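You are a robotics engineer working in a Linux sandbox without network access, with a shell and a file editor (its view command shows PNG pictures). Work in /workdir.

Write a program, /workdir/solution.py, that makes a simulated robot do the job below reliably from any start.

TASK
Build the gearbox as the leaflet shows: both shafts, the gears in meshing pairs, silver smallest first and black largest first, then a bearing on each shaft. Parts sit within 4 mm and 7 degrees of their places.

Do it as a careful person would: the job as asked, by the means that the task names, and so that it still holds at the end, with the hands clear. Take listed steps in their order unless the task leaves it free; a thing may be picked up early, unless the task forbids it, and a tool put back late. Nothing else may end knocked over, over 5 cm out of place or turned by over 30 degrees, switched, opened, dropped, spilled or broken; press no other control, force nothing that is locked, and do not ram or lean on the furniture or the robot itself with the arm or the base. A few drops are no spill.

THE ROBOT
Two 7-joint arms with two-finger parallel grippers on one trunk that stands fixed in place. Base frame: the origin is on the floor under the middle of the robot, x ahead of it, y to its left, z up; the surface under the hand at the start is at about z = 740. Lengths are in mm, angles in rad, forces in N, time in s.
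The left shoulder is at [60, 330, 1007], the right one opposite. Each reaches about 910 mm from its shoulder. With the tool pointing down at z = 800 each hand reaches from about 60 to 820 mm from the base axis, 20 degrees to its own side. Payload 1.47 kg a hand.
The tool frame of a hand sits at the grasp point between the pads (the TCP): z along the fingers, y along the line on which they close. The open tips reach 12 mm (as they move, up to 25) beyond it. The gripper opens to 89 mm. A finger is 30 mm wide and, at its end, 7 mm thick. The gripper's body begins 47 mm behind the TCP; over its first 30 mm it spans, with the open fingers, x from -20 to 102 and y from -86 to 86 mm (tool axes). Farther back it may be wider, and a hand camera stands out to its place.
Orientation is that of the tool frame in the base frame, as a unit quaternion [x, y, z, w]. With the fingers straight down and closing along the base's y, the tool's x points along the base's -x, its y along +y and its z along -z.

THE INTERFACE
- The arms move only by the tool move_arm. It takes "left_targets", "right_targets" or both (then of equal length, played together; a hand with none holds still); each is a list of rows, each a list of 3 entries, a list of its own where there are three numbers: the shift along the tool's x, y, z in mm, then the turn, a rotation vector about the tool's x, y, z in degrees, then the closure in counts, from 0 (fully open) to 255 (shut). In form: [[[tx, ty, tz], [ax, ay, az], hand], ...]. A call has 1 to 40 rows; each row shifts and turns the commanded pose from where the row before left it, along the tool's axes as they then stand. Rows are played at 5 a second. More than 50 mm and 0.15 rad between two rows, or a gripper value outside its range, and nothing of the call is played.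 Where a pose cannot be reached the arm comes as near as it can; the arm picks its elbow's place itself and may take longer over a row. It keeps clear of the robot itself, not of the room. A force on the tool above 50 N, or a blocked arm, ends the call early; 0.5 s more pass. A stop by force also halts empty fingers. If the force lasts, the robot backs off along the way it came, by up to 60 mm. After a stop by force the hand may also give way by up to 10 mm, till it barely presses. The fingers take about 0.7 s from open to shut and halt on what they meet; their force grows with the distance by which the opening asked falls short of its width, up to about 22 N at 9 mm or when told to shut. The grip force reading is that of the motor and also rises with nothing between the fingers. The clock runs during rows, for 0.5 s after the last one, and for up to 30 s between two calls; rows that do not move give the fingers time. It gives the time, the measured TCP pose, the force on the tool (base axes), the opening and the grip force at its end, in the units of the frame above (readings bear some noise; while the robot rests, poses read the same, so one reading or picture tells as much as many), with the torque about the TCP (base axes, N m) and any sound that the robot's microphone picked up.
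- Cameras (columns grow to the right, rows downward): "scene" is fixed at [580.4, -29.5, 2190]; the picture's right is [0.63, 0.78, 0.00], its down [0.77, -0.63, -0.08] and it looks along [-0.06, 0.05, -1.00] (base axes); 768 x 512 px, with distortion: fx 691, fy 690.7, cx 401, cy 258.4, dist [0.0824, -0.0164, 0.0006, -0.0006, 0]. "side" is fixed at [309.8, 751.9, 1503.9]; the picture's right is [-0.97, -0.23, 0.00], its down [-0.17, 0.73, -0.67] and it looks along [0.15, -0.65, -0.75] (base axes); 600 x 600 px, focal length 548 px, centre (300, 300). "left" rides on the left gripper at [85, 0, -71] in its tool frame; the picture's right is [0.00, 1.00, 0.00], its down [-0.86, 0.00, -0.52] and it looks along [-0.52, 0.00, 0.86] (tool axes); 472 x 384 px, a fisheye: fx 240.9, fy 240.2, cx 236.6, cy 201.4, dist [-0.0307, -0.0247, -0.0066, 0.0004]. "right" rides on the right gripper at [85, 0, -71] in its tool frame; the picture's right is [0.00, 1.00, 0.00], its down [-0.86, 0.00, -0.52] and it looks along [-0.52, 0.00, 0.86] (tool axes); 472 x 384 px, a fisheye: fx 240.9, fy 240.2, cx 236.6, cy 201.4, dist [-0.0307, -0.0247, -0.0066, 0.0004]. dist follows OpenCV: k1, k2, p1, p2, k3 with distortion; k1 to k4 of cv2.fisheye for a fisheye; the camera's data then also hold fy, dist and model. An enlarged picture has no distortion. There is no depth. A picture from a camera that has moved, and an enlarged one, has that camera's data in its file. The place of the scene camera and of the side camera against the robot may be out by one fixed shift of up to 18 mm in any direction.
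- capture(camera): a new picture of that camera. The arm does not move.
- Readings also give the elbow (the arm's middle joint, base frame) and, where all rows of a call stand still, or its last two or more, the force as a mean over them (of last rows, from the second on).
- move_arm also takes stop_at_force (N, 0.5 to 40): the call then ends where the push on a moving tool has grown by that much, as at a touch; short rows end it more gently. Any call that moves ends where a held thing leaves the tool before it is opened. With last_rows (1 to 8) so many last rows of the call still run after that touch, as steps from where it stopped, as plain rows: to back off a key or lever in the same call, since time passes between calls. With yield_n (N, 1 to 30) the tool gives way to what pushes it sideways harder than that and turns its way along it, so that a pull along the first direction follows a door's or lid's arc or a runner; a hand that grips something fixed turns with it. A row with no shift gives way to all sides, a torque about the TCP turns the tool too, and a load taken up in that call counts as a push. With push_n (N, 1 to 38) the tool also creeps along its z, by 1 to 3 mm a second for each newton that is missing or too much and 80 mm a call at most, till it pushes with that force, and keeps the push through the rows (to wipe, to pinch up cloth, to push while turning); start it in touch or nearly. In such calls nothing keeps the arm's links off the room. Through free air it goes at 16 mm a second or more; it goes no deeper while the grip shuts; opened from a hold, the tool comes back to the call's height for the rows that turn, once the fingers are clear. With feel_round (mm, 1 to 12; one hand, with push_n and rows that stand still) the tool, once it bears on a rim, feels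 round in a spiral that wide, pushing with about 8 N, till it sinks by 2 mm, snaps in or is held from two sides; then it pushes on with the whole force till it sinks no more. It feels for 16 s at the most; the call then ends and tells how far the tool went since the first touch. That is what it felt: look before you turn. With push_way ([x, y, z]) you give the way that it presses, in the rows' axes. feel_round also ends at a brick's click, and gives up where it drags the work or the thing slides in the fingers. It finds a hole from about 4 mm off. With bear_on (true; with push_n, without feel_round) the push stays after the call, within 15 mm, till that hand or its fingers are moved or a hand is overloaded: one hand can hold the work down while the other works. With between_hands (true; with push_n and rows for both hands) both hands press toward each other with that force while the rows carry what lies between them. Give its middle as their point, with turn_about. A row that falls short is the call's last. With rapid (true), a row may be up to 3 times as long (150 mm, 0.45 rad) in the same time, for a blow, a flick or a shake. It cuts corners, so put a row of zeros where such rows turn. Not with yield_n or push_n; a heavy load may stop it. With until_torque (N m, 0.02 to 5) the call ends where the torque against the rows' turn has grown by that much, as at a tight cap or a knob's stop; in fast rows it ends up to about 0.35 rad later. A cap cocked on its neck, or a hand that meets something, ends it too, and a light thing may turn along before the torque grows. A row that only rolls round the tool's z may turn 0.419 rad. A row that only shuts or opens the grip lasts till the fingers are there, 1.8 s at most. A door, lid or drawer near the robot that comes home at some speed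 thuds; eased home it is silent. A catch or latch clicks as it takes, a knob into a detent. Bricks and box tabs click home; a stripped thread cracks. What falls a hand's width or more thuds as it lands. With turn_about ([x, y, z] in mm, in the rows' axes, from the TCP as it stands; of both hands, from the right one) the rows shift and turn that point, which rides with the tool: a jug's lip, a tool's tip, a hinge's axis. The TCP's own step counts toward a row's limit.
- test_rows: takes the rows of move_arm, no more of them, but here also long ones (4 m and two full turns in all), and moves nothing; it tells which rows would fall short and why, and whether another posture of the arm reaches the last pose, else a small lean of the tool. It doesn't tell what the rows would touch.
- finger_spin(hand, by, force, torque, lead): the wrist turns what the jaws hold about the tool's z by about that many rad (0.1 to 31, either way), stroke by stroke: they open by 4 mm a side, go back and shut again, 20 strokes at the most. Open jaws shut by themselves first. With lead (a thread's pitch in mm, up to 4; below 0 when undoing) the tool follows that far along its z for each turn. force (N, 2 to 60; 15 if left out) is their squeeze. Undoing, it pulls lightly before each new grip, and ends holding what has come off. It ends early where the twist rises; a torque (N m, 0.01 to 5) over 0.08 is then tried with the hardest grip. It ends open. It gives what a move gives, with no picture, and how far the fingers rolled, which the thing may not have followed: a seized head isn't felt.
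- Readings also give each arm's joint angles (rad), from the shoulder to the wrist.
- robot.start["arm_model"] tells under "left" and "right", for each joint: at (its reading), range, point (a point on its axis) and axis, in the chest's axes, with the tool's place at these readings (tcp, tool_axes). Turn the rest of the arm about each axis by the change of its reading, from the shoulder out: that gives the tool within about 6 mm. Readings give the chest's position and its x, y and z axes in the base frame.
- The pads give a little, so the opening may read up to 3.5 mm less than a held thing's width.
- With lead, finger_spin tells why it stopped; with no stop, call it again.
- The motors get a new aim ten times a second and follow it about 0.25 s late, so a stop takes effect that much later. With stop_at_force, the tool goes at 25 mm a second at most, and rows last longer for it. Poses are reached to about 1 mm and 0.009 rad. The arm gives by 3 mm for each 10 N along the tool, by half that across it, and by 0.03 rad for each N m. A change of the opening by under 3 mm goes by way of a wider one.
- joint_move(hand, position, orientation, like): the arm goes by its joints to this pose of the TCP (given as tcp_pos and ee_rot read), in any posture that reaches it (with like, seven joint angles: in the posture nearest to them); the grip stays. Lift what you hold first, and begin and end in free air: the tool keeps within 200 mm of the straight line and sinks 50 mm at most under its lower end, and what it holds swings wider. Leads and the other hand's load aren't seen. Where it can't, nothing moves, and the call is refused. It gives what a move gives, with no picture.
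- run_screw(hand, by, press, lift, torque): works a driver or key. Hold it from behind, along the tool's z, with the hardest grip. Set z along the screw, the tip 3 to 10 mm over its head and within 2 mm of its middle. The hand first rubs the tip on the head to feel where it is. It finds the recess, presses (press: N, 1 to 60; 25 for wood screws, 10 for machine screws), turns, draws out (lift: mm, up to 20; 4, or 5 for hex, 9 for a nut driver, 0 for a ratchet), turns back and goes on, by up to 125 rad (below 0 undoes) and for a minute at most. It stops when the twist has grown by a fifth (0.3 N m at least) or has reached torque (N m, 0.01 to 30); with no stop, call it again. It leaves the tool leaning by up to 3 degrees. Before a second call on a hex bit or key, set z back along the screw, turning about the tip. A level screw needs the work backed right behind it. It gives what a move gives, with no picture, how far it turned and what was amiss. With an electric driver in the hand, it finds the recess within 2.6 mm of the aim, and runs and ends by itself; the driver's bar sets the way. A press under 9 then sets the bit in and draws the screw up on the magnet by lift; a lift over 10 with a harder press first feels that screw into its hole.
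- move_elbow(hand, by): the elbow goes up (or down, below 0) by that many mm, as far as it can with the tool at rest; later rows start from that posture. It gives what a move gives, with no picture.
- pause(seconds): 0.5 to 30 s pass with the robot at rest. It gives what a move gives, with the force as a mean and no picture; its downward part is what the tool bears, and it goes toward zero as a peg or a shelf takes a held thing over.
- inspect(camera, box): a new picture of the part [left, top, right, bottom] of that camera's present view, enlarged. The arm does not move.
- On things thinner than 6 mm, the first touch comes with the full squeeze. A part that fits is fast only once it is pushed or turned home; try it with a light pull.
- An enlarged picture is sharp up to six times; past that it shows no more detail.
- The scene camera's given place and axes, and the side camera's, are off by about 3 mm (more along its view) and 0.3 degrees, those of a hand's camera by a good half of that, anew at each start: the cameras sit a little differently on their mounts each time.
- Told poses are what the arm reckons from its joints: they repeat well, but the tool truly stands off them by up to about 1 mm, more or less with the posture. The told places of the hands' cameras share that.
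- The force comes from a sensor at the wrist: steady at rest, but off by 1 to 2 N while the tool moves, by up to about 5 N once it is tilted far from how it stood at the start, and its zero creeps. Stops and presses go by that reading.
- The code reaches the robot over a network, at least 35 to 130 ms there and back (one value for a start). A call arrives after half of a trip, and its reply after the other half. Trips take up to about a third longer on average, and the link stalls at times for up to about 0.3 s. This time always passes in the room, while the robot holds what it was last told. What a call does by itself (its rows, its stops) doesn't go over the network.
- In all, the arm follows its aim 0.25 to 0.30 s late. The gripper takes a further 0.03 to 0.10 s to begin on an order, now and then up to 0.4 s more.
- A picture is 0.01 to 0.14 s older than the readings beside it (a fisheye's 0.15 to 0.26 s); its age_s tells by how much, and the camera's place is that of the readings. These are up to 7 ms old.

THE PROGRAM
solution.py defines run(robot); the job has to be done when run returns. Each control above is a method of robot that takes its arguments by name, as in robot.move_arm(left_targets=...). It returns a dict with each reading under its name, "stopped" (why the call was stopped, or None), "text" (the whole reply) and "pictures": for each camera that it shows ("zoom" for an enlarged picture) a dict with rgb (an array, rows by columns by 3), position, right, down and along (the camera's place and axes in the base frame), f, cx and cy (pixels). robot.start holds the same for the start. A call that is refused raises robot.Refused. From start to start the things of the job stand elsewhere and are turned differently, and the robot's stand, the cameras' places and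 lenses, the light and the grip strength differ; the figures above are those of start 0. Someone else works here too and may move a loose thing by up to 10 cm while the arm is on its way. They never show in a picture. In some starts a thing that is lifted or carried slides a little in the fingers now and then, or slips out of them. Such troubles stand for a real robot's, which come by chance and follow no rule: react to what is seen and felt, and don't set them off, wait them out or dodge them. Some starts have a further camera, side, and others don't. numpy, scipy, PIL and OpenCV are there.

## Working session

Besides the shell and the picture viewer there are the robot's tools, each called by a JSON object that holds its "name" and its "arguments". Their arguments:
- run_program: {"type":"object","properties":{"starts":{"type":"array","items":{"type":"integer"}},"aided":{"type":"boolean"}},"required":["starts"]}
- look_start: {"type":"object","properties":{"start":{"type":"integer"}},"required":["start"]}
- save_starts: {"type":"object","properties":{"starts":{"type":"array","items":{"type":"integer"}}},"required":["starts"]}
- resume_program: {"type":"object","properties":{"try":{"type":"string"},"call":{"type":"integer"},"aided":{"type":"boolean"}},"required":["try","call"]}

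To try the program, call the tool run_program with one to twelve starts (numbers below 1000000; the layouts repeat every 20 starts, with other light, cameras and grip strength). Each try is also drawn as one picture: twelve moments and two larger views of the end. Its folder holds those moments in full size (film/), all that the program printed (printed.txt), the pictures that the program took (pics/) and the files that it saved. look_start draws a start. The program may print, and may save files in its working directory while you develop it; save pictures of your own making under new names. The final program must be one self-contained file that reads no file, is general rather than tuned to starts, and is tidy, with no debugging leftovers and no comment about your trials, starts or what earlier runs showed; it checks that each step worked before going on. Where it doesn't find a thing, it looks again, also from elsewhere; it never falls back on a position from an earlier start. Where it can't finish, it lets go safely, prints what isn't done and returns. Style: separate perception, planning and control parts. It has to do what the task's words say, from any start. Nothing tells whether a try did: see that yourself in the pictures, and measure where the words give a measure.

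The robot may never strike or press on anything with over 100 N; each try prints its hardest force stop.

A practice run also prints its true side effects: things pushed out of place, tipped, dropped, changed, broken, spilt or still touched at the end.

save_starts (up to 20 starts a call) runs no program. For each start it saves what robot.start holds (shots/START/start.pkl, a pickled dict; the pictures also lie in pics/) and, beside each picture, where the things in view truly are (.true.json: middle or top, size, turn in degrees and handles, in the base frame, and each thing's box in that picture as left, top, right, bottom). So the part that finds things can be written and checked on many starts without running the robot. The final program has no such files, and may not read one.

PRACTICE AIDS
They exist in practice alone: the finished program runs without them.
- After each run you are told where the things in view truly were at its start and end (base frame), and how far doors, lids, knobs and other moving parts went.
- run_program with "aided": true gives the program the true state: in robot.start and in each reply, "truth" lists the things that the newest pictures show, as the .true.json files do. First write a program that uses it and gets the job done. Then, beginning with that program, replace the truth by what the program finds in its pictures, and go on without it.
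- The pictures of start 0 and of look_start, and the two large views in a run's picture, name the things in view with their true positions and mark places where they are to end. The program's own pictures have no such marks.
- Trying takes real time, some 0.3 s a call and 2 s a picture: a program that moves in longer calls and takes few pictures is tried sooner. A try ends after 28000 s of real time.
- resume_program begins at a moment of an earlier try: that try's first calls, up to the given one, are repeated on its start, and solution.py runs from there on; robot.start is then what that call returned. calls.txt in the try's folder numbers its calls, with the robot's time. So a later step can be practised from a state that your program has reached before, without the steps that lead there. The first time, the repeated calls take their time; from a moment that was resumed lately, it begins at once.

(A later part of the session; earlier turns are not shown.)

```bash
cd /workdir; cat src/e_plan.py
```

```text
# =============================================================================
# Planning
# =============================================================================

DOWN = np.diag([-1.0, 1.0, -1.0])
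PALM = 47.0
FULL_OPENING = 89.0
TIP_GAP = 2.0
GRASP_ROOM = 16.0
TIGHT_ROOM = 8.0
LEANS = (0.0, 0.1, 0.2, 0.3, 0.42, 0.58, 0.8)
MOST_LEAN = 1.1
SET_DOWN_COST = 45.0
APPROACH = 65.0
SHAFT_GRIP_DEPTH = 32.0
CARRY_Z = STACK_TOP + 16.0


def tip_reach(opening):
    """How far the finger tips reach beyond the TCP; they move on arcs."""
    return np.sqrt(55.0 ** 2 - (opening / 2 - 8.94) ** 2) - 29.64


def hand_points(width, room):
    """Points on the fingers, the palm, the camera and the wrist, with the fingers that much wider than a part."""
    inner, outer, tip = width / 2, (width + room) / 2, tip_reach(width)
    return np.vstack([grid((-15, 15), (inner, outer + 7.5), tip, 6.0),
                      *(grid((-15, 15), (inner, outer + 7.5 + 0.15 * back), tip - back, 15.0) for back in (6.0, 12.0, 18.0, 25.0, 32.0)),
                      grid((-20, 20), (inner + 8.0, outer + 28.0), tip - 38.0, 10.0),
                      grid((-20, 20), (inner + 8.0, outer + 42.0), tip - 50.0, 12.0),
                      grid((-20, 20), (0, 86), -PALM, 10.0),
                      grid((26, 102), (0, 45), -PALM, 11.0),
                      grid((-38, 102), (0, 50), -PALM - 35.0, 25.0),
                      *(circle(48.0, z, spacing=25.0)[:, :3] for z in (-120.0, -170.0, -220.0, -270.0))])


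def post(place, radius, top):
    return wall(place, place, radius, top)


def wall(start, end, radius, top):
    """An obstacle: all that lies below top and within radius of a level line."""
    return [start[0], start[1], end[0], end[1], radius, top]


def gaps(points, obstacles):
    """For each point and obstacle, the level distance between them and the point's height above it."""
    obstacles = np.asarray(obstacles, float)
    along, offsets = obstacles[:, 2:4] - obstacles[:, :2], points[:, None, :2] - obstacles[:, :2]
    share = np.clip((offsets * along).sum(-1) / ((along ** 2).sum(-1) + 1e-9), 0.0, 1.0)
    level = np.linalg.norm(offsets - share[..., None] * along, axis=-1) - obstacles[:, 4]
    return level, points[:, 2:] - obstacles[:, 5]


def room_around(points, obstacles):
    return float(np.maximum(*gaps(points, obstacles)).min())


class Relief:
    """The obstacles about a place as maps of their height, widened by ever larger margins."""
    MARGINS = np.array([0.5, 1.2, 2.0, 3.0, 4.5, 7.0, 12.0, 25.0])
    CELL, CELLS = 0.7, 640

    def __init__(self, place, obstacles, floor=TABLE_Z):
        self.corner = place[:2] - self.CELL * self.CELLS / 2
        layers = [np.full((self.CELLS, self.CELLS), floor - 0.5, np.float32) for _ in self.MARGINS]
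        for *ends, radius, top in sorted(obstacles, key=lambda obstacle: obstacle[5]):
            start, end = np.rint((np.reshape(ends, (2, 2)) - self.corner) / self.CELL).astype(int).tolist()
            for layer, margin in zip(layers, self.MARGINS) if top > floor else ():
                cv2.line(layer, start, end, float(top), round(2 * (radius + margin) / self.CELL))
        self.heights, self.highest = np.stack(layers, -1), layers[-1].max()

    def shortfalls(self, points):
        """For sets of points, how much too low they are for each margin."""
        cells = np.clip(np.rint((points[..., :2] - self.corner) / self.CELL).astype(int), 0, self.CELLS - 1)
        return (self.heights[cells[..., 1], cells[..., 0]] + TIP_GAP - points[..., 2:]).max(-2, initial=0.0)

    def room(self, points):
        """The widest margin that sets of points keep, or 0."""
        return ((self.shortfalls(points) < 0.1) * self.MARGINS).max(-1)

    def clear(self, tool, points):
        """How far a tool with these points must be lifted to keep the usual margin, and its room then."""
        lift = float(self.shortfalls(tool.apply(points))[2])
        return lift, float(self.room(tool.apply(points) + lift * UP))


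def case_obstacles(case):
    corners = zip(((42, 14), (-2, 14), (-2, -14), (42, -14)), np.pi / 2 * np.arange(4))
    pocket = [[x, y, 0.0] + 38.0 * heading(start + step) for (x, y), start in corners
              for step in np.linspace(0.0, np.pi / 2, 7)]
    chamber = [[*CRANK_CENTRE, 0.0] + 49.0 * heading(angle) for angle in np.linspace(0.0, 2 * np.pi, 20, endpoint=False)]
    plate = [(-147.0, -67.0, 0.0), (103.0, -67.0, 0.0), (103.0, 67.0, 0.0), (-147.0, 67.0, 0.0)]
    obstacles = [post(case.apply([x, y, 0.0]), 7.0, RIM_Z) for x, y in BOLT_HOLES]
    for outline, top in ((pocket, RIM_Z), (chamber, RIM_Z), (plate, BOARD_Z)):
        outline = case.apply(outline)
        obstacles += [wall(start, end, 3.0, top) for start, end in zip(outline, np.roll(outline, 1, axis=0))]
    spine = case.apply([(*CRANK_CENTRE, 0.0), (36.0, 0.0, 0.0)])
    return obstacles + [wall(*spine, 47.0, SEAT_Z - 0.5), wall(*spine, 62.0, BOARD_Z)]


def leaflet_obstacles(leaflet):
    depth, height = LEAFLET_TOP
    return [wall(*leaflet.apply([(x, side * LEAFLET_HALF_WIDTH, 0.0) for side in (-1, 1)]), 10.0,
                 TABLE_Z + height * min(1.0, (x + 12.0) / depth) + 5.0) for x in np.arange(0.0, 200.0, 15.0)]


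def part_obstacles(kind, pose):
    if isinstance(kind, Shaft):
        spine = np.linspace(*pose.apply(kind.ends[::-1]), 1 + int(10.0 * np.sin(pose.tilt)))
        return [post(point, 7.5 if kind.black else 6.0, point[2] + COLLAR_RADIUS * np.sin(pose.tilt)) for point in spine]
    return [post(pose.place, kind.radius, pose.place[2] + kind.radius * np.sin(pose.tilt) + 5.0)]


@dataclass
class Bench:
    """What is known about the things on the bench."""
    case: Pose = None
    leaflet: Pose = None
    holders: list = field(default_factory=list)
    loose: list = field(default_factory=list)
    built: dict = field(default_factory=dict)

    def obstacles(self, but=None):
        """All that is in the way, but for the part that is to be gripped."""
        obstacles = case_obstacles(self.case) if self.case else [post([0.0, 0.0], 0.0, TABLE_Z)]
        obstacles += leaflet_obstacles(self.leaflet) if self.leaflet else []
        obstacles += [post(holder, 24.0, HOLDER_Z) for holder in self.holders]
        parts = [(part.kind, part.pose) for part in self.loose if part.kind and not (but and part.coincides(but))]
        parts += [(step.kind, Pose(step.place_in(self.case))) for step in self.built]
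        return obstacles + [obstacle for part in parts for obstacle in part_obstacles(*part)]

    def bare_seats(self):
        return [step.seat for step in STEPS[:2] if step not in self.built]

    def wanted(self):
        return list(dict.fromkeys(step.kind for step in STEPS if step not in self.built))

    def in_case(self, point, margin=0.0):
        x, y, _ = self.case.local(point)
        return -140.0 - margin < x < 83.0 + margin and abs(y) < 55.0 + margin

    def hollows(self):
        """The middles of the case's gear pocket and of its crank chamber."""
        return self.case.apply([(x, 0.0, 15.0) for x in (SEAT_SPACING / 2, CRANK_CENTRE[0])])

    def floors(self, point):
        """The heights at which something may rest at this place, the lowest first."""
        if not self.in_case(point):
            return [TABLE_Z, BOARD_Z]
        return [SEAT_Z, RIM_Z] + sorted({step.z + rise for step in self.built if step in STEPS[2:] for rise in (5.0, 7.0)})

    def is_fitted(self, part):
        return any(type(step.kind) is type(part.kind) and np.linalg.norm(step.place_in(self.case) - part.pose.place) < 8.0
                   for step in self.built)

    def could_lie(self, part):
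        """Whether a loose part can be there: not under a floor, and not where another part is."""
        foot = min(part.pose.apply(part.kind.ends), key=lambda end: end[2])
        socket = SHAFT_FOOT if isinstance(part.kind, Shaft) and part.pose.tilt < 0.3 else 1.0
        floor = SEAT_Z - socket if self.in_case(foot, -15.0) else TABLE_Z
        others = [other for other in self.loose if other.kind not in (None, part.kind)]
        return part.kind.lowest_z(part.pose) > floor - 3.0 and not self.is_fitted(part) and not any(map(part.coincides, others))

    def on_leaflet(self, view, point):
        if self.leaflet is None:
            return False
        x, y, _ = self.leaflet.local(view.slide(point, TABLE_Z))
        return x > 0.0 and abs(y) < LEAFLET_HALF_WIDTH

    def belongs_to_fixtures(self, view, point):
        """Whether what is seen at this point is the leaflet, a bearing of the case or a fitted part."""
        centres = [self.case.apply([x, 0.0, 0.0]) for x in (CRANK_CENTRE[0], 0.0, SEAT_SPACING)]
        centres += [self.case.apply([x, y, RIM_Z - SEAT_Z]) for x, y in BOLT_HOLES]
        centres += [step.place_in(self.case) + step.kind.top * UP for step in self.built]
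        return self.on_leaflet(view, point) or any(flat_distance(view.slide(point, at[2]), at) < 10.0 for at in centres)

    def note(self, parts, centre, radius):
        """Takes what was just seen about a place instead of what was thought to be there."""
        self.loose = parts + [old for old in self.loose
                              if flat_distance(old.middle, centre) > radius and not any(map(old.coincides, parts))]

    def leads(self, kind):
        """The sightings that may be the part: its own, then those that no other missing part accounts for."""
        def promise(part):
            missing = sum(step.kind is part.kind for step in STEPS if step not in self.built)
            better = sum(other.kind is part.kind and other.score > part.score for other in self.loose)
            return 3.0 + part.score if part.kind is kind else -part.score if better < missing else part.score

        return sorted((part for part in self.loose if part.kind is kind or not part.close_up), key=promise, reverse=True)


def shunning(options, tried, weight):
    """Poses with costs, made dearer where they resemble poses that have been tried."""
    return [(cost + weight * sum(np.exp(-(mismatch(pose, old) / 60.0) ** 2) for old in tried), pose) for cost, pose in options]


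def floor_under(part, floors):
    return max([floor for floor in floors if floor < part.kind.lowest_z(part.pose) + 3.0], default=TABLE_Z)


def ledge_under(part, floor):
    """The edge on which a leaning wheel rests, a little lower than it is: the fingers may come down to it."""
    uphill = -unit(part.pose.axis * [1.0, 1.0, 0.0])
    underside = part.pose.apply(part.kind.ends[0])
    top = floor + BOARD_Z - TABLE_Z
    run = np.clip((top - underside[2]) / np.tan(part.pose.tilt), -part.kind.radius, part.kind.radius)
    middle, across = underside + (run + 42.0) * uphill, 60.0 * np.cross(UP, uphill)
    return wall(middle - across, middle + across, 40.0, top - 1.0)


@dataclass
class Grasp(Pose):
    """A pose of the tool, the width of what it grips there, and by how much more the fingers open first."""
    width: float = 0.0
    room: float = 0.0


def grips_across(kind, pose):
    """Ways to close the fingers across a part's axis, a gear with a pad on two teeth.

    Each gives the tool's axes, a point, the most and the least that the tips may pass it, and a cost.
    """
    teeth = getattr(kind, "teeth", 0)
    if teeth:
        angles = np.pi / 2 + np.pi / teeth * np.arange(1, 2 * teeth + 1, 1 if teeth % 2 else 2)
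    else:
        angles = np.radians(np.arange(0, 360, 10)) + (bearing_of(UP @ pose.axes) if pose.tilt > 0.05 else 0.0)
    for angle in angles:
        square = pose.axes @ yawed(angle) @ DOWN
        upright = np.arctan2(-square[2, 0], -square[2, 2])
        for pitch in {0.0, *(round(upright + lean, 2) for lean in np.outer(LEANS, [-1.0, 1.0]).ravel())}:
            axes, slant = square @ turn([0.0, pitch, 0.0]), abs(np.sin(pitch))
            cost = 15.0 * abs(axes[2, 1]) + 25.0 * min(abs(pitch), kind.most_pitch)
            if isinstance(kind, Shaft):
                yield axes, pose.apply((kind.top - SHAFT_GRIP_DEPTH - 12.0 * slant) * UP), (24.0, 2.5), cost
            else:
                yield axes, pose.place, (kind.top - TIP_GAP + 5.0 * slant, kind.top - 6.5 + 3.0 * slant), cost


def grips_by_faces(kind, pose):
    """Ways to pinch the upper edge of a leaning wheel by its two faces, given as grips_across does."""
    level = unit(np.cross(UP, pose.axis))
    for side in (-1.0, 1.0):
        square = np.column_stack([side * level, side * pose.axis, np.cross(level, pose.axis)])
        for roll in (0.0, -0.2, 0.2, -0.4, 0.4):
            for pitch in (0.0, -0.3, 0.3, -0.6, 0.6):
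                axes = square @ turn([0.0, pitch, 0.0])
                point = pose.place - (kind.radius - 5.0) * axes[:, 2]
                yield turn(roll * level) @ axes, point, (13.0, 2.5), 15.0 + 30.0 * abs(roll)


def plan_grasps(part, floor, obstacles, roughness):
    """Grasps for a part, each with a cost."""
    kind, pose = part.kind, part.pose
    wheel, leaning = isinstance(kind, Wheel), pose.tilt > 0.05
    relief = Relief(pose.place, obstacles + ([ledge_under(part, floor)] if leaning and wheel else []), floor)
    grips = [(2 * kind.radius, grips_across(kind, pose))] + [(FACE_WIDTH, grips_by_faces(kind, pose))] * (wheel and leaning)
    doubt = 0.0 if roughness is None else 10.0 if wheel and leaning else 60.0 if wheel or leaning else 0.0
    shifts = np.array(np.linspace(-12.0, 12.0, 13) if wheel or leaning else [0.0])[:, None]
    lacks, grasps = np.linspace(0.0, 1.0, 8), []
    for width, ways in grips:
        tip, hands = tip_reach(width), [(room, hand_points(width, room)) for room in (GRASP_ROOM, TIGHT_ROOM)]
        pads = grid((-17, 17), (width / 2 - 4.0, (width + GRASP_ROOM) / 2 + 10.0), tip, 3.0)
        for axes, point, (most, least), cost in ways:
            if -axes[2, 2] < np.cos(MOST_LEAN):
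                continue
            places = point + shifts[..., None] * axes[:, 0] + np.outer(most + lacks * (least - most) - tip, axes[:, 2])
            costs = cost - 8.0 * axes[2, 2] + 8.0 + 13.0 * lacks + 0.05 * shifts ** 2 + 0.2 * abs(shifts)
            for room, hand in hands:
                hand = hand @ axes.T
                free = relief.room(places[:, :, None] + hand[hand[:, 2] + places[..., 2].min() < relief.highest + TIP_GAP])
                totals = costs + 0.8 * (GRASP_ROOM - room) + 20.0 / (free + 1e-9)
                options = [(total.min(), place[total.argmin()]) for total, place in zip(totals, places) if total.min() < 1e3]
                if options:
                    if doubt:
                        options = [(total + doubt * roughness(place + pads @ axes.T), place) for total, place in options]
                    total, place = min(options, key=lambda option: option[0])
                    if relief.room(hand[::3] + place - APPROACH * axes[:, 2]) > 4.0:
                        grasps.append((total, Grasp(place, axes, width, room)))
                if free.max(1).min() > 4.0:
                    break
    return grasps


def way_out(part, bench):
    """The direction in which to lift a part: a wheel that leans away from the gears may reach under them."""
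    uphill, outward = -part.pose.axis * [1.0, 1.0, 0.0], part.middle - bench.hollows()[0]
    if isinstance(part.kind, Shaft) or not bench.in_case(part.middle) or part.pose.tilt < 0.3 or uphill @ outward < 0.0:
        return UP
    slope = min(part.pose.tilt + 0.26, np.pi / 2)
    return np.cos(slope) * unit(uphill) + np.sin(slope) * UP


def is_pinched(held):
    return abs(held.axis[1]) > 0.7


def between_pads(held):
    """A part's pose in the tool once the pads have drawn it midway between them and square to them."""
    axis = held.axis * ([0.0, 1.0, 0.0] if is_pinched(held) else [1.0, 0.0, 1.0])
    return Pose(held.place * [1.0, 0.0, 1.0], turn(rotation_between(held.axis, unit(axis))) @ held.axes)


def meshing_turns(step, bench):
    """The turns about its axis that a part may have in its place."""
    if step.kind not in BLACK_GEARS:
        return bench.case.yaw + np.radians(np.arange(0, 360, 10))
    mate = STEPS[STEPS.index(step) - 1]
    teeth, between = step.kind.teeth, bench.case.yaw
    first = between + np.pi + (np.pi - mate.kind.teeth * (bench.built[mate].yaw - between)) / teeth
    return first + 2 * np.pi / teeth * np.arange(teeth)


def plan_fits(step, held, bench, relief):
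    """Tool poses at which to let go of a part held at this pose in the tool, each with a cost.

    Where the palm would meet a shaft's top, the part is let go higher up and slides the rest of the way.
    """
    if -held.axis[2] < np.cos(step.kind.most_pitch):
        return []
    place, points = step.place_in(bench.case), hand_points(2 * step.kind.radius, TIGHT_ROOM)
    outward = bench.case.axes[:, 0] * (2 * step.seat - 1)
    most_lift, fits = 7.0 if isinstance(step.kind, Shaft) else min(32.0, STACK_TOP - 18.0 - step.z), []
    for angle in meshing_turns(step, bench):
        tool = Pose(place + 0.3 * UP, yawed(angle)) * held.inverse()
        lift, room = relief.clear(tool, points)
        if room and lift < most_lift:
            fits.append((0.7 * lift + 20.0 / room - 3.0 * tool.axes[:, 0] @ outward, tool.moved(lift * UP)))
    return fits


def with_fitting(grasps, part, step, bench, strain):
    """The grasps, made dearer by the strain of fitting the part from them, or by having to lay it down first."""
    relief, extras = Relief(bench.case.place, bench.obstacles(but=part)), {}
    for cost, grasp in grasps:
        held = between_pads(grasp.inverse() * part.pose)
        hold = tuple(np.rint([*(held.place / 5.0), *(held.axis * 12.0)]))
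        if hold not in extras:
            extras[hold] = min([SET_DOWN_COST] + [strain(pose) for _, pose in plan_fits(step, held, bench, relief)])
        yield cost + extras[hold], grasp


def entry_depth(step, part_pose):
    """How far a part at this pose has gone onto its shaft or into its seat."""
    return SEAT_Z + (SHAFTS[step.seat].top if isinstance(step.kind, Wheel) else 0.0) - step.kind.lowest_z(part_pose)


def plan_set_downs(kind, held, spot, obstacles):
    """Tool poses, each with a cost, that lay a held part on the table at a free spot, as flat as may be."""
    width, hinge = (FACE_WIDTH, np.eye(3)[0]) if is_pinched(held) else (2 * kind.radius, np.eye(3)[1])
    points, relief, downs = hand_points(width, GRASP_ROOM), Relief(spot, obstacles), []
    for yaw in np.radians(np.arange(0, 360, 20)):
        for lean in np.linspace(-0.8, 0.8, 9):
            tool = Pose(np.zeros(3), yawed(yaw) @ DOWN @ turn(lean * hinge))
            part = tool * held
            tool = tool.moved(at_height(spot - part.apply(kind.middle), TABLE_Z - kind.lowest_z(part)))
            lift, room = relief.clear(tool, points)
            askew = np.pi / 2 - part.tilt if isinstance(kind, Shaft) else part.tilt
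            downs.append((20.0 / (room + 0.1) + lift + 20.0 * askew + 5.0 * abs(lean), tool.moved(lift * UP)))
    return downs


def plan_hovers(place, obstacles, aside, shoulder):
    """Poses, each with a cost, from which the hand's camera looks down at what lies under place.

    aside: how much farther out the camera is to stand, for a more slanting view. Leaning the wrist
    toward the shoulder lets the arm look at far places.
    """
    points, hovers = hand_points(FULL_OPENING, 0.0)[::2], []
    hinge = unit(np.cross(place - shoulder, UP))
    for back, lean in ((0.0, 0.0), (50.0, 0.0), (0.0, 0.2), (0.0, 0.4)):
        for yaw in np.radians(np.arange(0, 360, 15)):
            tool = Pose(place - [back, 0.0, 0.0] - aside * heading(yaw), yawed(yaw) @ DOWN).swung(place - 100.0 * UP, lean * hinge)
            room = room_around(tool.apply(points), obstacles)
            if room > 10.0:
                hovers.append((20.0 / room + back * (0.1 + 0.2 * np.cos(yaw)) ** 2 + 0.1 * back + 30.0 * lean, tool))
    return hovers


def lean_and_yaw(tool):
    lean = rotation_between(UP, -tool.axis)
    return lean, bearing_of((turn(-lean) @ tool.axes @ DOWN)[:, 0])


def sweep(start, end, roll=None, stride=45.0):
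    """Poses at even steps along the straight way, the hand turning about the vertical by roll."""
    (lean, yaw), (end_lean, end_yaw) = lean_and_yaw(start), lean_and_yaw(end)
    roll = wrap(end_yaw - yaw) if roll is None else roll
    swing = abs(roll) + np.linalg.norm(end_lean - lean)
    count = int(np.ceil(max(np.linalg.norm(end.place - start.place) / stride, swing / 0.14) - 1e-6))
    return [Pose(start.place + share * (end.place - start.place),
                 turn(lean + share * (end_lean - lean)) @ yawed(yaw + share * roll) @ DOWN)
            for share in np.arange(1, count + 1) / max(count, 1)]


def plan_route(start, end, roll, obstacles, load=None, held=None):
    """Up, across and down; higher, or by way of a line nearer to the robot, if something is in the way."""
    if mismatch(Pose(at_height(start.place, end.place[2]), start.axes), end) < 12.0:
        return sweep(start, end)
    hand, routes = hand_points(FULL_OPENING, 0.0)[::4], []
    spine = held.apply(np.linspace(*load.ends, 4)) if load else np.zeros((1, 3))
    height = CARRY_Z + max(25.0, *(-(spine @ pose.axes[2]).min() for pose in (start, end)))

    def room_at(pose):
        room = room_around(pose.apply(hand), obstacles)
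        if load is None:
            return room
        level, above = gaps(pose.apply(spine), obstacles)
        return min(room, np.maximum(level - load.width / 2, above - load.most_slide + 6.0).min())

    for back, higher in ((0.0, 0.0), (0.0, 40.0), (60.0, 0.0), (60.0, 40.0), (120.0, 40.0), (200.0, 40.0)):
        rise, fall = (Pose(at_height(pose.place, max(height + higher, pose.place[2])), pose.axes) for pose in (start, end))
        first, last = rise.moved([-back, 0.0, 0.0]), fall.moved([-back, 0.0, 0.0])
        across = sweep(rise, first) + sweep(first, last, roll) + sweep(last, fall)
        room = min(map(room_at, across[:-1]), default=np.inf)
        routes.append((min(room, 12.0) - 0.01 * (back + higher), sweep(start, rise) + across + sweep(fall, end)))
        if room > 12.0:
            break
    return best_of(routes)[1]
```

```bash
cd /workdir; cat src/a_geometry.py; cat dev/shim.py; cat dev/hook.py; cat dev/ed.py
```

```text
"""Builds the gearbox: two shafts, four meshing pairs of gears and two bearings.

Lengths are in mm, angles in rad, and places in the robot's base frame.
The file has four parts: the things, perception, planning and control.
"""
from dataclasses import dataclass, field, replace
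from functools import cached_property

import cv2
import numpy as np
from scipy.ndimage import maximum_filter
from scipy.spatial.transform import Rotation

# =============================================================================
# The things
# =============================================================================

UP = np.array([0.0, 0.0, 1.0])
TABLE_Z = 740.0
BOARD_Z = 749.0
HOLDER_Z = 771.0
SEAT_Z = 776.0
RIM_Z = 796.0
STACK_BASE = 779.0
STACK_TOP = 864.0
SEAT_SPACING = 40.0
SHAFT_FOOT = 20.0
SHAFT_CHAMFER = 3.0
COLLAR_THICKNESS = 3.0
COLLAR_RADIUS = 10.0
FACE_WIDTH = 10.0
LEAFLET_HALF_WIDTH = 210.0
LEAFLET_TOP = (151.0, 262.0)


def unit(vector):
    return vector / np.linalg.norm(vector, axis=-1, keepdims=True)


def wrap(angle):
    return (angle + np.pi) % (2 * np.pi) - np.pi


def turn(rotation_vector):
    return cv2.Rodrigues(np.asarray(rotation_vector, float))[0]


def yawed(angle):
    return turn([0.0, 0.0, angle])


def heading(angle):
    angle = np.asarray(angle, float)
    return np.stack([np.cos(angle), np.sin(angle), np.zeros_like(angle)], -1)


def bearing_of(vector):
    return float(np.arctan2(vector[1], vector[0]))


def at_height(point, z):
    return np.array([point[0], point[1], z], float)


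def flat_distance(a, b):
    return float(np.hypot(a[0] - b[0], a[1] - b[1]))


@dataclass
class Pose:
    """A place and the three axes of a thing, as the columns of a matrix."""
    place: np.ndarray
    axes: np.ndarray = field(default_factory=lambda: np.eye(3))

    def apply(self, points):
        return np.asarray(points, float) @ self.axes.T + self.place

    def local(self, points):
        return (np.asarray(points, float) - self.place) @ self.axes

    def __mul__(self, other):
        return Pose(self.apply(other.place), self.axes @ other.axes)

    def inverse(self):
        return Pose(-self.place @ self.axes, self.axes.T)

    def moved(self, shift, rotation=(0.0, 0.0, 0.0)):
        return Pose(self.place + shift, turn(rotation) @ self.axes)

    def swung(self, pivot, rotation):
        return Pose(pivot + turn(rotation) @ (self.place - pivot), turn(rotation) @ self.axes)

    @property
    def axis(self):
        return self.axes[:, 2]

    @property
    def tilt(self):
        return float(np.arccos(min(1.0, abs(self.axes[2, 2]))))

    @property
    def yaw(self):
        return bearing_of(self.axes[:, 0])


def rotation_vector(axes):
    return Rotation.from_matrix(axes).as_rotvec()


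def mismatch(one, other):
    """How far two poses are apart, a turn counting as the shift that it gives 80 mm away."""
    return max(np.linalg.norm(one.place - other.place), 80.0 * np.linalg.norm(rotation_vector(one.axes.T @ other.axes)))


def rotation_between(start, end):
    """The shortest rotation, as a vector, that takes one direction to another."""
    across = np.cross(start, end)
    return across * np.arctan2(np.linalg.norm(across), start @ end) / (np.linalg.norm(across) + 1e-12)


def grid(xs, ys, z, spacing):
    """Points that fill a level rectangle and its mirror image in y."""
    axes = [np.linspace(low, high, int(np.ceil((high - low) / spacing)) + 1) for low, high in (xs, ys)]
    points = np.array([(x, y, z) for x in axes[0] for y in axes[1]])
    return np.vstack([points, points[points[:, 1] != 0.0] * [1.0, -1.0, 1.0]])


def circle(radius, z, centre=(0.0, 0.0), start=0.0, end=2 * np.pi, spacing=1.2):
    """Edge samples along a circle: rows of a point and the edge's direction there."""
    count = max(8, int(radius * (end - start) / spacing))
    angles = start + (end - start) * (np.arange(count) + 0.5) / count
    return np.hstack([heading(angles) * radius + [centre[0], centre[1], z], heading(angles + np.pi / 2)])


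def line(start, end, spacing=2.0):
    start, end = np.array(start, float), np.array(end, float)
    count = max(2, int(np.linalg.norm(end - start) / spacing))
    points = start + np.outer((np.arange(count) + 0.5) / count, end - start)
    return np.hstack([points, np.tile(unit(end - start), (count, 1))])


@dataclass(frozen=True)
class Part:
    """A round part with its axis along z, gripped at radius. Its outline lists radius and z from bottom to top.

    Each sort tells how far it may slide between the pads (most_slide), by how much the tool may lean from its
    axis while it is fitted (most_pitch), and how many views must agree on a fallen one (witnesses).
    """
    name: str
    black: bool
    radius: float
    outline: tuple

    @property
    def top(self):
        return self.outline[-1][1]

    @property
    def ends(self):
        return np.outer([self.outline[0][1], self.top], UP)

    @property
    def middle(self):
        return self.ends.mean(0)

    @property
    def width(self):
        return 2 * max(radius for radius, _ in self.outline)

    @property
    def extent(self):
        return max(self.radius, self.top - self.middle[2])

    def depth(self, axis):
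        """How far below its origin it reaches when its axis points this way."""
        return max(radius * np.hypot(axis[0], axis[1]) - z * axis[2] for radius, z in self.outline)

    def lowest_z(self, pose):
        return pose.place[2] - self.depth(pose.axis)


@dataclass(frozen=True)
class Wheel(Part):
    """A gear or a bearing, about its middle; x runs through a tooth. The circles are the edges of its face."""
    circles: tuple
    teeth: int = 0
    most_slide = 9.0
    most_pitch = 0.6
    witnesses = 2

    def edges(self, pose, eye, spacing=1.2):
        side = np.sign(pose.local(eye)[2])
        return np.vstack([circle(radius, side * z, spacing=spacing) for radius, z in self.circles])

    def shows_to(self, pose, eye):
        return abs(unit(eye - pose.place) @ pose.axis) > 0.27

    def face_up(self, pose):
        return pose if pose.axis[2] >= 0.0 else Pose(pose.place, pose.axes * [1.0, -1.0, -1.0])

    def slants(self):
        """Angles between its axis and a line of sight, each with how far its edges move as it is rolled by 1 rad."""
        slants = np.arccos(np.arange(1.0, 0.36, -1.6 / self.radius))
        return zip(slants, self.radius * (1.0 - np.cos(slants)) + 3.0 * np.sin(slants))

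    def resting_axis(self, axis):
        return UP


@dataclass(frozen=True)
class Shaft(Part):
    """A shaft, about the underside of its collar; z points to its top."""
    most_slide = 48.0
    most_pitch = 1.2
    witnesses = 3

    def radius_at(self, z):
        radii, heights = np.transpose(self.outline)
        return np.interp(z, heights + 1e-6 * np.arange(len(heights)), radii, left=0.0, right=0.0)

    def edges(self, pose, eye, spacing=1.2):
        """The edges that show from the point eye. Where the shaft stands low, its foot is in a socket."""
        eye, socketed = pose.local(eye), pose.tilt < 0.3 and pose.place[2] < SEAT_Z + SHAFT_FOOT / 2
        near, distance = bearing_of(eye), np.hypot(eye[0], eye[1])
        outline = [corner for corner in self.outline if corner[1] >= 0.0 or not socketed]
        edges = [circle(radius, z, spacing=spacing) for radius, z in outline if z != self.top - SHAFT_CHAMFER]
        for (radius, low), (upper_radius, high) in zip(outline, outline[1:]):
            if radius == upper_radius and high - low > 10.0:
                aside = np.arccos(min(1.0, radius / distance))
                for outward in radius * heading([near - aside, near + aside]):
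                    edges.append(line(outward + low * UP, outward + high * UP, 3.0 * spacing))
        edges = np.vstack(edges)
        rays = edges[:, None, :3] + unit(eye - edges[:, None, :3]) * np.arange(1.0, 80.0, 1.5)[:, None]
        return edges[np.all(np.hypot(rays[..., 0], rays[..., 1]) > self.radius_at(rays[..., 2]) - 0.1, axis=1)]

    def shows_to(self, pose, eye):
        return True

    def face_up(self, pose):
        return pose

    def slants(self):
        slants = np.radians([10, 17, 24, 31, 38, 46, 54, 63, 75, 90, 105, 117, 126, 134])
        return zip(slants, 0.7 * self.extent * np.sin(slants))

    def resting_axis(self, axis):
        """The nearer one of the ways in which it rests: upright in a socket, or lying on its collar and its top."""
        return UP if axis[2] > 0.7 else unit(unit(axis * [1.0, 1.0, 0.0]) - 0.047 * UP)


def gear(name, black, teeth, bore, hub):
    """A gear of module 2, whose pitch radius in mm equals its number of teeth."""
    root, crest = teeth - 2.5, teeth + 0.8
    circles = [(bore, 6.0), (bore + 1.0, 7.0), (hub, 7.0)]
    circles += [(root - 0.1, 5.0)] * (root > hub + 1.0) + [(root - 2.5, 5.0)] * (root > hub + 5.0)
    return Wheel(name, black, teeth + 2.0, ((hub, -7.0), (crest, -5.0), (crest, 5.0), (hub, 7.0)), tuple(circles), teeth)


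SIZES = ("smallest", "small", "large", "largest")
SILVER_GEARS = [gear(f"{size} silver gear", False, teeth, 6.2, 10.15) for size, teeth in zip(SIZES, (13, 16, 19, 22))]
BLACK_GEARS = [gear(f"{size} black gear", True, teeth, 7.67, 11.7) for size, teeth in zip(SIZES, (18, 21, 24, 27))]
BEARING = Wheel("ball bearing", False, 16.0, ((15.7, -5.0), (15.7, 5.0)),
                ((6.2, 4.2), (6.93, 5.0), (8.58, 5.0), (13.3, 5.0), (15.62, 5.0)))
FOOT = ((4.8, -SHAFT_FOOT), (6.0, 1.5 - SHAFT_FOOT), (6.0, 0.0), (COLLAR_RADIUS, 0.0), (COLLAR_RADIUS, COLLAR_THICKNESS))
SHAFTS = [Shaft("main shaft", False, 6.0, (*FOOT, (6.0, 3.0), (6.0, 85.0), (4.2, 88.0))),
          Shaft("lay shaft", True, 6.0, (*FOOT, (7.5, 3.0), (7.5, 57.5), (6.0, 59.0), (6.0, 75.0), (4.2, 78.0)))]


@dataclass(frozen=True)
class Step:
    """A part and its place: on the main seat (0) or the lay seat (1), at height z."""
    kind: object
    seat: int
    z: float

    def __str__(self):
        return f"{self.kind.name} on the {('main', 'lay')[self.seat]} seat"

    def place_in(self, case):
        return case.apply([self.seat * SEAT_SPACING, 0.0, self.z - SEAT_Z])


def leaflet_steps():
    steps, base = [Step(shaft, seat, SEAT_Z) for seat, shaft in enumerate(SHAFTS)], STACK_BASE
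    for pair in [*zip(SILVER_GEARS, reversed(BLACK_GEARS)), (BEARING, BEARING)]:
        steps += [Step(wheel, seat, base + wheel.top) for seat, wheel in enumerate(pair)]
        base += 2 * pair[0].top
    return steps


STEPS = leaflet_steps()


# ---- development log ----
import pickle as _pk, time as _tm
np.set_printoptions(precision=2, suppress=True, linewidth=200)
_log = open('log.txt', 'w')
_state = {'n': 0}
def _say(*a): print(*a, file=_log, flush=True)
def _fmt(x):
    if isinstance(x, Sighting): return '<%s %s tilt %.1f yaw %.1f sc %.2f>' % (x.kind.name if x.kind else None, x.pose.place, np.degrees(x.pose.tilt), np.degrees(x.pose.yaw), x.score)
    if isinstance(x, Pose): return '<%s tilt %.1f yaw %.1f>' % (x.place, np.degrees(x.tilt), np.degrees(x.yaw))
    if isinstance(x, (list, tuple)): return '[' + ', '.join(_fmt(y) for y in x) + ']'
    if isinstance(x, View): return 'view'
    return str(x)
def _wrap(owner, name, show):
    f = owner[name] if isinstance(owner, dict) else getattr(owner, name)
    def g(*a, **k):
        try: r = f(*a, **k)
        except Exception as e:
            _say('  !!', name, repr(e)); raise
        try:
            t = show(r, *a, **k)
            if t: _say(' ', name, t)
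        except Exception as e: _say('log error', name, repr(e))
        return r
    if isinstance(owner, dict): owner[name] = g
    else: setattr(owner, name, g)
def _armlog(r, a, poses, **k):
    d = a.reading; s = a.side; _state['n'] += 1
    return '%s t%.0f n%d %s err %s/%.1f j %s el %d F %s op %.1f %s' % (s[0], d['time'], len(poses), _fmt(poses[-1]), a.pose.place - poses[-1].place, np.degrees(np.linalg.norm(rotation_vector(a.pose.axes.T @ poses[-1].axes))), ' '.join('%.1f' % q for q in d[s + '_joint angles']), d[s + '_elbow'][2], np.round(d[s + '_ft_force']), a.opening, (d['stopped'] or '')[:130].replace('the force on the tool ', ''))
_wrap(Arm, 'play', _armlog)
_wrap(Arm, 'can_follow', lambda r, a, p: None if r else 'NO ' + _fmt(p[-1]) + a.robot.test_rows(**a.rows_through(p[::-1][::len(p) // MOST_ROWS + 1][::-1]))['text'][20:330])
_wrap(Arm, 'raise_elbow', lambda r, a: a.reading.get('text', '').startswith('move_elbow') and 'elbow' or None)
_wrap(Arm, 'choose', lambda r, a, o, *x, **k: ('%d options, best %.1f, took %.1f' % (len(o), min(c for c, _ in o), [c for c, p in o if p is r][0])) if len(x) > 1 else None)
def _keep(r, a, *rest):
    _state['p'] = _state.get('p', 0) + 1
    pic = {k: v for k, v in r.picture.items()}
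    _pk.dump((pic, a.mount and (a.mount.place, a.mount.axes), (a.pose.place, a.pose.axes), a.held and (a.held.place, a.held.axes)), open('v%03d.pkl' % _state['p'], 'wb'))
    return 'v%03d' % _state['p']
_wrap(Arm, 'look_at', _keep); _wrap(Arm, 'look_wide', _keep)
_wrap(Job, 'parts_on', lambda r, *a: _fmt(r))
_tri = []
_wrap(globals(), 'triangulate', lambda r, *a: _tri.append(r))
def _closely(r, j, k, p):
    top = distinct(_tri)[:3]; del _tri[:]
    return '%s at %s -> %s  of %s' % (k.name, p, _fmt(r and r[0]), _fmt(top))
_wrap(Job, 'search_closely', _closely)
_wrap(globals(), 'find_changes', lambda r, *a: str([(np.round(p[:2]).tolist(), round(s, 2)) for p, s in r]))
_wrap(Job, 'survey', lambda r, j: 'case %s leaflet %s shift %s' % (_fmt(j.bench.case), _fmt(j.bench.leaflet), j.scene_shift))
_wrap(Job, 'calibrate_camera', lambda r, j: _fmt(j.arm.mount) + _fmt(j.bench.case))
_wrap(Job, 'examine', lambda r, j, l, k: None if r else 'nothing at ' + _fmt(l))
_wrap(Job, 'find', lambda r, *a: _fmt(r[0]))
_wrap(Job, 'approach', lambda r, *a: _fmt(r) + ' w %.0f+%.0f' % (r[0].width, r[0].room))
_wrap(Job, 'find_case_again', lambda r, j: _fmt(j.bench.case))
_wrap(Job, 'measure_held', lambda r, j: _fmt(j.arm.held))
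_wrap(Job, 'pick', lambda r, j, *a: _fmt(j.arm.held))
_wrap(Job, 'push_home', lambda r, *a: None if r else 'MISS')
_wrap(Job, 'set_down', lambda r, *a: 'done')
_wrap(Job, 'check', lambda r, j, s: 'FAILED' if s not in j.bench.built else 'OK %s %s off %s cpu %.0f' % (s, _fmt(j.bench.built[s]), j.bench.built[s].place - s.place_in(j.bench.case), _tm.process_time()) + ' mem %d' % (__import__('resource').getrusage(0).ru_maxrss // 1024))
for _n in ('see_held', 'see_fitted'): _wrap(globals(), _n, lambda r, *a: _fmt(r))


# ---- practice drops ----
import random as _rnd
_play = Arm.play
_plan = {'at': None}
DROP = dict(shaft=0.6, wheel=0.3, most=4, ways=['lift'] + ['travel'] * 3 + ['aside'] * 5)
def _truth(r, a, *x):
    return None
_pick = Job.pick
def _pick2(j, part, view):
    p = DROP['shaft' if isinstance(part.kind, Shaft) else 'wheel']
    again = _plan.get('last') is part.kind
    _plan['at'] = _rnd.choice(DROP['ways']) if _rnd.random() < p and DROP['most'] > 0 and not again else None
    if _plan['at'] == 'aside' and part.kind is BEARING: _plan['at'] = 'travel'
    if _plan['at']: DROP['most'] -= 1; _plan['last'] = part.kind
    return _pick(j, part, view)
Job.pick = _pick2
def _play2(a, poses, **k):
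    if a.load and _plan['at']:
        phase = 'descent' if k else 'lift' if len(poses) <= 1 + REST_ROWS and poses[-1].place[2] < 900 else 'travel'
        if phase == 'descent' and _plan['at'] == 'aside' and a.aim.place[2] > 880:
            poses = sweep(a.aim, a.aim.moved(_rnd.uniform(6, 28) * heading(_rnd.uniform(0, 6.28))))
            _play(a, poses + poses[-1:]); poses = poses[-1:]; phase = 'aside'
        if phase == _plan['at']:
            _plan['at'] = None
            n = min(_rnd.randrange(max(1, len(poses) - (0 if k else REST_ROWS))), 36)
            part = (poses + [poses[-1]] * 3)[:n + 3]
            rows = a.rows_through(part)
            for row in rows[a.side + '_targets'][n:]: row[2] = int((89.6 - a.opening - 14) / 0.353)
            name = a.load.name
            a.reading = a.robot.move_arm(**rows); a.aim = part[-1]
            if a.reading['stopped']: a.anchor()
            _say('  DROP', name, phase, 'row', n, 'of', len(poses), _fmt(part[n + 1]))
            return _play(a, [a.aim])
    return _play(a, poses, **k)
Arm.play = _play2
_init = Job.__init__
def _init2(j, robot):
    _init(j, robot)
    for name in ('inspect',):
        f = getattr(robot, name)
        def g(f=f, **k):
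            r = f(**k); _state['truth'] = r.get('truth'); return r
        setattr(robot, name, g)
Job.__init__ = _init2
def _show(kind):
    return [(t['centre'], t.get('tilt'), t.get('yaw')) for t in _state.get('truth') or [] if t['name'] == kind.name]
_wrap(Job, 'examine', lambda r, j, l, k: 'TRUTH %s' % _show(k))
_wrap(Job, 'search_closely', lambda r, j, k, p: 'TRUTH %s' % _show(k))
import re
def sub(f,a,b,n=1):
    p='/workdir/src/'+f; s=open(p).read()
    assert a in s, ('missing',f,a[:70])
    open(p,'w').write(s.replace(a,b) if n==0 else s.replace(a,b,n))
def block(f,start,end,new):
    p='/workdir/src/'+f; s=open(p).read()
    a=s.index(start); b=s.index(end,a+1) if end else len(s)
    open(p,'w').write(s[:a]+new+s[b:])
```

```bash
cd /workdir; ls runs | tail -30; for r in runs/020_*; do echo == $r; grep -a "play" $r/log.txt | grep -aE "<\[ *200\. +-?630\. " | sed -E 's/.*play (.) t([0-9]+) .* j (.*) el ([0-9]+).*/\1 t\2 j \3 el \4/' ; done
```

```text
015_start42
015_start43
015_start44
015_start45
015_start46
015_start47
015_start48
015_start49
016_start10
016_start11
016_start12
016_start13
016_start14
016_start15
017_start51
017_start53
017_start60
017_start65
017_start68
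017_start69
018_start9
019_start11
019_start9
020_start54
020_start56
020_start57
020_start58
020_start59
020_start67
020_start89
== runs/020_start54
l t4 j 0.2 -1.0 -0.9 2.3 -0.7 1.6 -1.8 el 1201
r t7 j -1.3 -0.5 0.2 2.3 0.1 1.3 1.9 el 1287
l t80 j -0.2 -0.7 -0.7 2.3 -0.4 1.4 -2.0 el 1256
r t130 j -1.1 -0.5 -0.0 2.3 -0.0 1.3 -1.4 el 1288
l t181 j -0.9 -0.5 -0.2 2.3 -0.1 1.3 -2.6 el 1288
l t182 j -0.9 -0.5 -0.2 2.3 -0.1 1.3 -2.6 el 1287
r t229 j -0.9 -0.5 -0.2 2.3 -0.1 1.3 -1.3 el 1287
l t273 j -0.9 -0.5 -0.2 2.3 -0.1 1.3 -2.6 el 1287
r t315 j -0.9 -0.5 -0.2 2.3 -0.1 1.3 -1.3 el 1287
l t363 j -2.7 1.2 2.3 2.2 -0.9 1.9 -1.3 el 1132
r t545 j -2.5 1.4 2.3 2.2 -1.0 2.0 -2.0 el 1084
l t674 j -0.4 -0.6 -0.5 2.3 -0.3 1.4 0.7 el 1271
== runs/020_start56
l t3 j 0.5 -1.4 -0.8 2.2 -0.9 2.0 -2.0 el 1099
r t7 j 0.4 -1.2 -0.9 2.2 -0.8 1.8 -1.9 el 1149
l t69 j 0.5 -1.3 -0.9 2.2 -0.9 1.9 1.4 el 1105
r t120 j 0.5 -1.3 -0.9 2.2 -0.9 1.9 1.1 el 1112
l t181 j 0.7 -1.5 -0.8 2.2 -1.0 2.2 1.3 el 1050
r t245 j 0.8 -1.6 -0.8 2.2 -1.0 2.2 1.3 el 1041
l t366 j -0.5 -0.6 -0.5 2.3 -0.3 1.4 0.4 el 1278
r t407 j 0.0 -0.9 -0.8 2.3 -0.6 1.5 1.0 el 1225
l t441 j -0.4 -0.6 -0.6 2.3 -0.3 1.4 0.5 el 1267
r t554 j 0.0 -0.9 -0.8 2.3 -0.6 1.5 0.8 el 1225
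== runs/020_start57
l t4 j -0.2 -0.7 -0.7 2.3 -0.5 1.4 -2.0 el 1250
r t7 j 0.5 -1.3 -0.9 2.2 -0.9 1.9 -2.0 el 1116
l t75 j -0.1 -0.8 -0.7 2.3 -0.5 1.5 0.7 el 1246
r t123 j 1.5 0.6 -2.7 2.3 0.2 1.3 0.2 el 1279
l t235 j 0.2 -1.0 -0.9 2.3 -0.7 1.7 0.9 el 1190
l t236 j 0.2 -1.0 -0.9 2.3 -0.7 1.6 0.9 el 1192
r t276 j 1.5 0.6 -2.7 2.3 0.2 1.3 0.2 el 1280
l t317 j 0.4 -1.2 -0.9 2.3 -0.8 1.8 1.3 el 1150
r t353 j 1.4 0.6 -2.7 2.3 0.2 1.3 0.2 el 1279
l t388 j 0.5 -1.3 -0.9 2.2 -0.9 1.9 1.1 el 1111
l t389 j 0.5 -1.3 -0.9 2.2 -0.9 1.9 1.1 el 1114
r t498 j 1.5 0.6 -2.7 2.3 0.2 1.3 -0.1 el 1278
== runs/020_start58
l t4 j -0.1 -0.7 -0.7 2.3 -0.5 1.4 -2.0 el 1248
r t8 j 0.3 -1.1 -0.9 2.3 -0.7 1.7 -1.9 el 1177
l t80 j 0.1 -0.9 -0.8 2.3 -0.6 1.6 0.8 el 1215
r t129 j 0.2 -1.0 -0.9 2.3 -0.7 1.6 1.1 el 1203
l t170 j 0.3 -1.1 -0.9 2.3 -0.7 1.7 1.2 el 1177
r t385 j 0.4 -1.2 -0.9 2.3 -0.8 1.8 1.3 el 1139
l t423 j 0.5 -1.3 -0.9 2.2 -0.9 1.9 1.1 el 1108
r t506 j 0.9 -1.7 -0.7 2.2 -1.1 2.4 -1.7 el 1003
l t567 j 0.5 -1.3 -0.9 2.2 -0.9 1.9 -2.0 el 1111
r t609 j 1.4 0.6 -2.7 2.3 0.2 1.3 -0.1 el 1279
== runs/020_start59
l t4 j -0.1 -0.7 -0.7 2.3 -0.5 1.4 -2.0 el 1250
r t8 j 0.2 -1.0 -0.9 2.3 -0.7 1.6 -2.0 el 1197
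l t80 j 0.0 -0.9 -0.8 2.3 -0.6 1.5 0.8 el 1222
l t81 j 0.0 -0.9 -0.8 2.3 -0.6 1.5 0.8 el 1223
r t130 j 0.1 -0.9 -0.8 2.3 -0.6 1.6 1.1 el 1208
l t178 j 0.2 -1.0 -0.9 2.3 -0.7 1.6 1.2 el 1190
r t219 j 0.3 -1.2 -0.9 2.3 -0.8 1.8 1.3 el 1156
l t258 j 0.3 -1.2 -0.9 2.3 -0.8 1.8 1.3 el 1156
r t298 j 0.3 -1.1 -0.9 2.2 -0.8 1.8 1.2 el 1160
l t347 j 0.4 -1.2 -0.9 2.2 -0.9 1.9 1.3 el 1131
r t504 j 0.0 -0.8 -0.8 2.3 -0.6 1.5 1.0 el 1227
l t555 j 0.5 -1.3 -0.9 2.2 -0.9 1.9 -1.8 el 1114
r t619 j 0.3 -1.1 -0.9 2.2 -0.8 1.7 1.0 el 1163
== runs/020_start67
l t4 j -0.2 -0.7 -0.7 2.3 -0.5 1.4 -2.0 el 1251
r t8 j 0.3 -1.1 -0.9 2.3 -0.8 1.8 -1.9 el 1159
l t87 j -0.4 -0.6 -0.6 2.3 -0.3 1.4 -2.1 el 1268
r t139 j 0.2 -1.0 -0.9 2.3 -0.7 1.6 -0.7 el 1195
l t188 j -0.5 -0.6 -0.5 2.3 -0.3 1.4 -2.2 el 1277
r t236 j 0.3 -1.1 -0.9 2.3 -0.8 1.7 -0.6 el 1163
l t274 j -0.6 -0.6 -0.4 2.3 -0.2 1.3 -2.2 el 1280
r t318 j 0.4 -1.2 -0.9 2.2 -0.9 1.8 -0.5 el 1134
l t369 j -0.6 -0.6 -0.4 2.3 -0.2 1.3 -2.2 el 1280
r t411 j 0.7 -1.5 -0.8 2.2 -1.0 2.1 -0.3 el 1063
l t450 j -0.5 -0.6 -0.5 2.3 -0.3 1.4 -2.2 el 1276
r t531 j 0.1 -1.0 -0.8 2.3 -0.7 1.6 1.4 el 1204
l t578 j -0.1 -0.7 -0.7 2.3 -0.5 1.5 -0.4 el 1249
== runs/020_start89
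l t4 j 0.1 -1.0 -0.9 2.3 -0.7 1.6 -1.8 el 1205
r t8 j 0.4 -1.2 -0.9 2.2 -0.8 1.8 -1.9 el 1151
r t48 j 1.4 0.6 -2.7 2.3 0.2 1.4 0.2 el 1279
l t99 j 0.4 -1.3 -0.9 2.2 -0.9 1.9 1.1 el 1129
l t100 j 0.4 -1.3 -0.9 2.2 -0.9 1.9 1.1 el 1131
r t240 j 0.3 -1.1 -0.9 2.3 -0.8 1.7 1.2 el 1165
l t277 j 0.7 -1.5 -0.8 2.2 -1.0 2.1 1.8 el 1068
r t496 j 0.1 -0.9 -0.8 2.3 -0.6 1.6 -1.8 el 1217
l t535 j 1.5 0.6 -2.7 2.3 0.2 1.3 -0.1 el 1279
r t576 j -0.1 -0.8 -0.8 2.3 -0.5 1.5 0.7 el 1239
```

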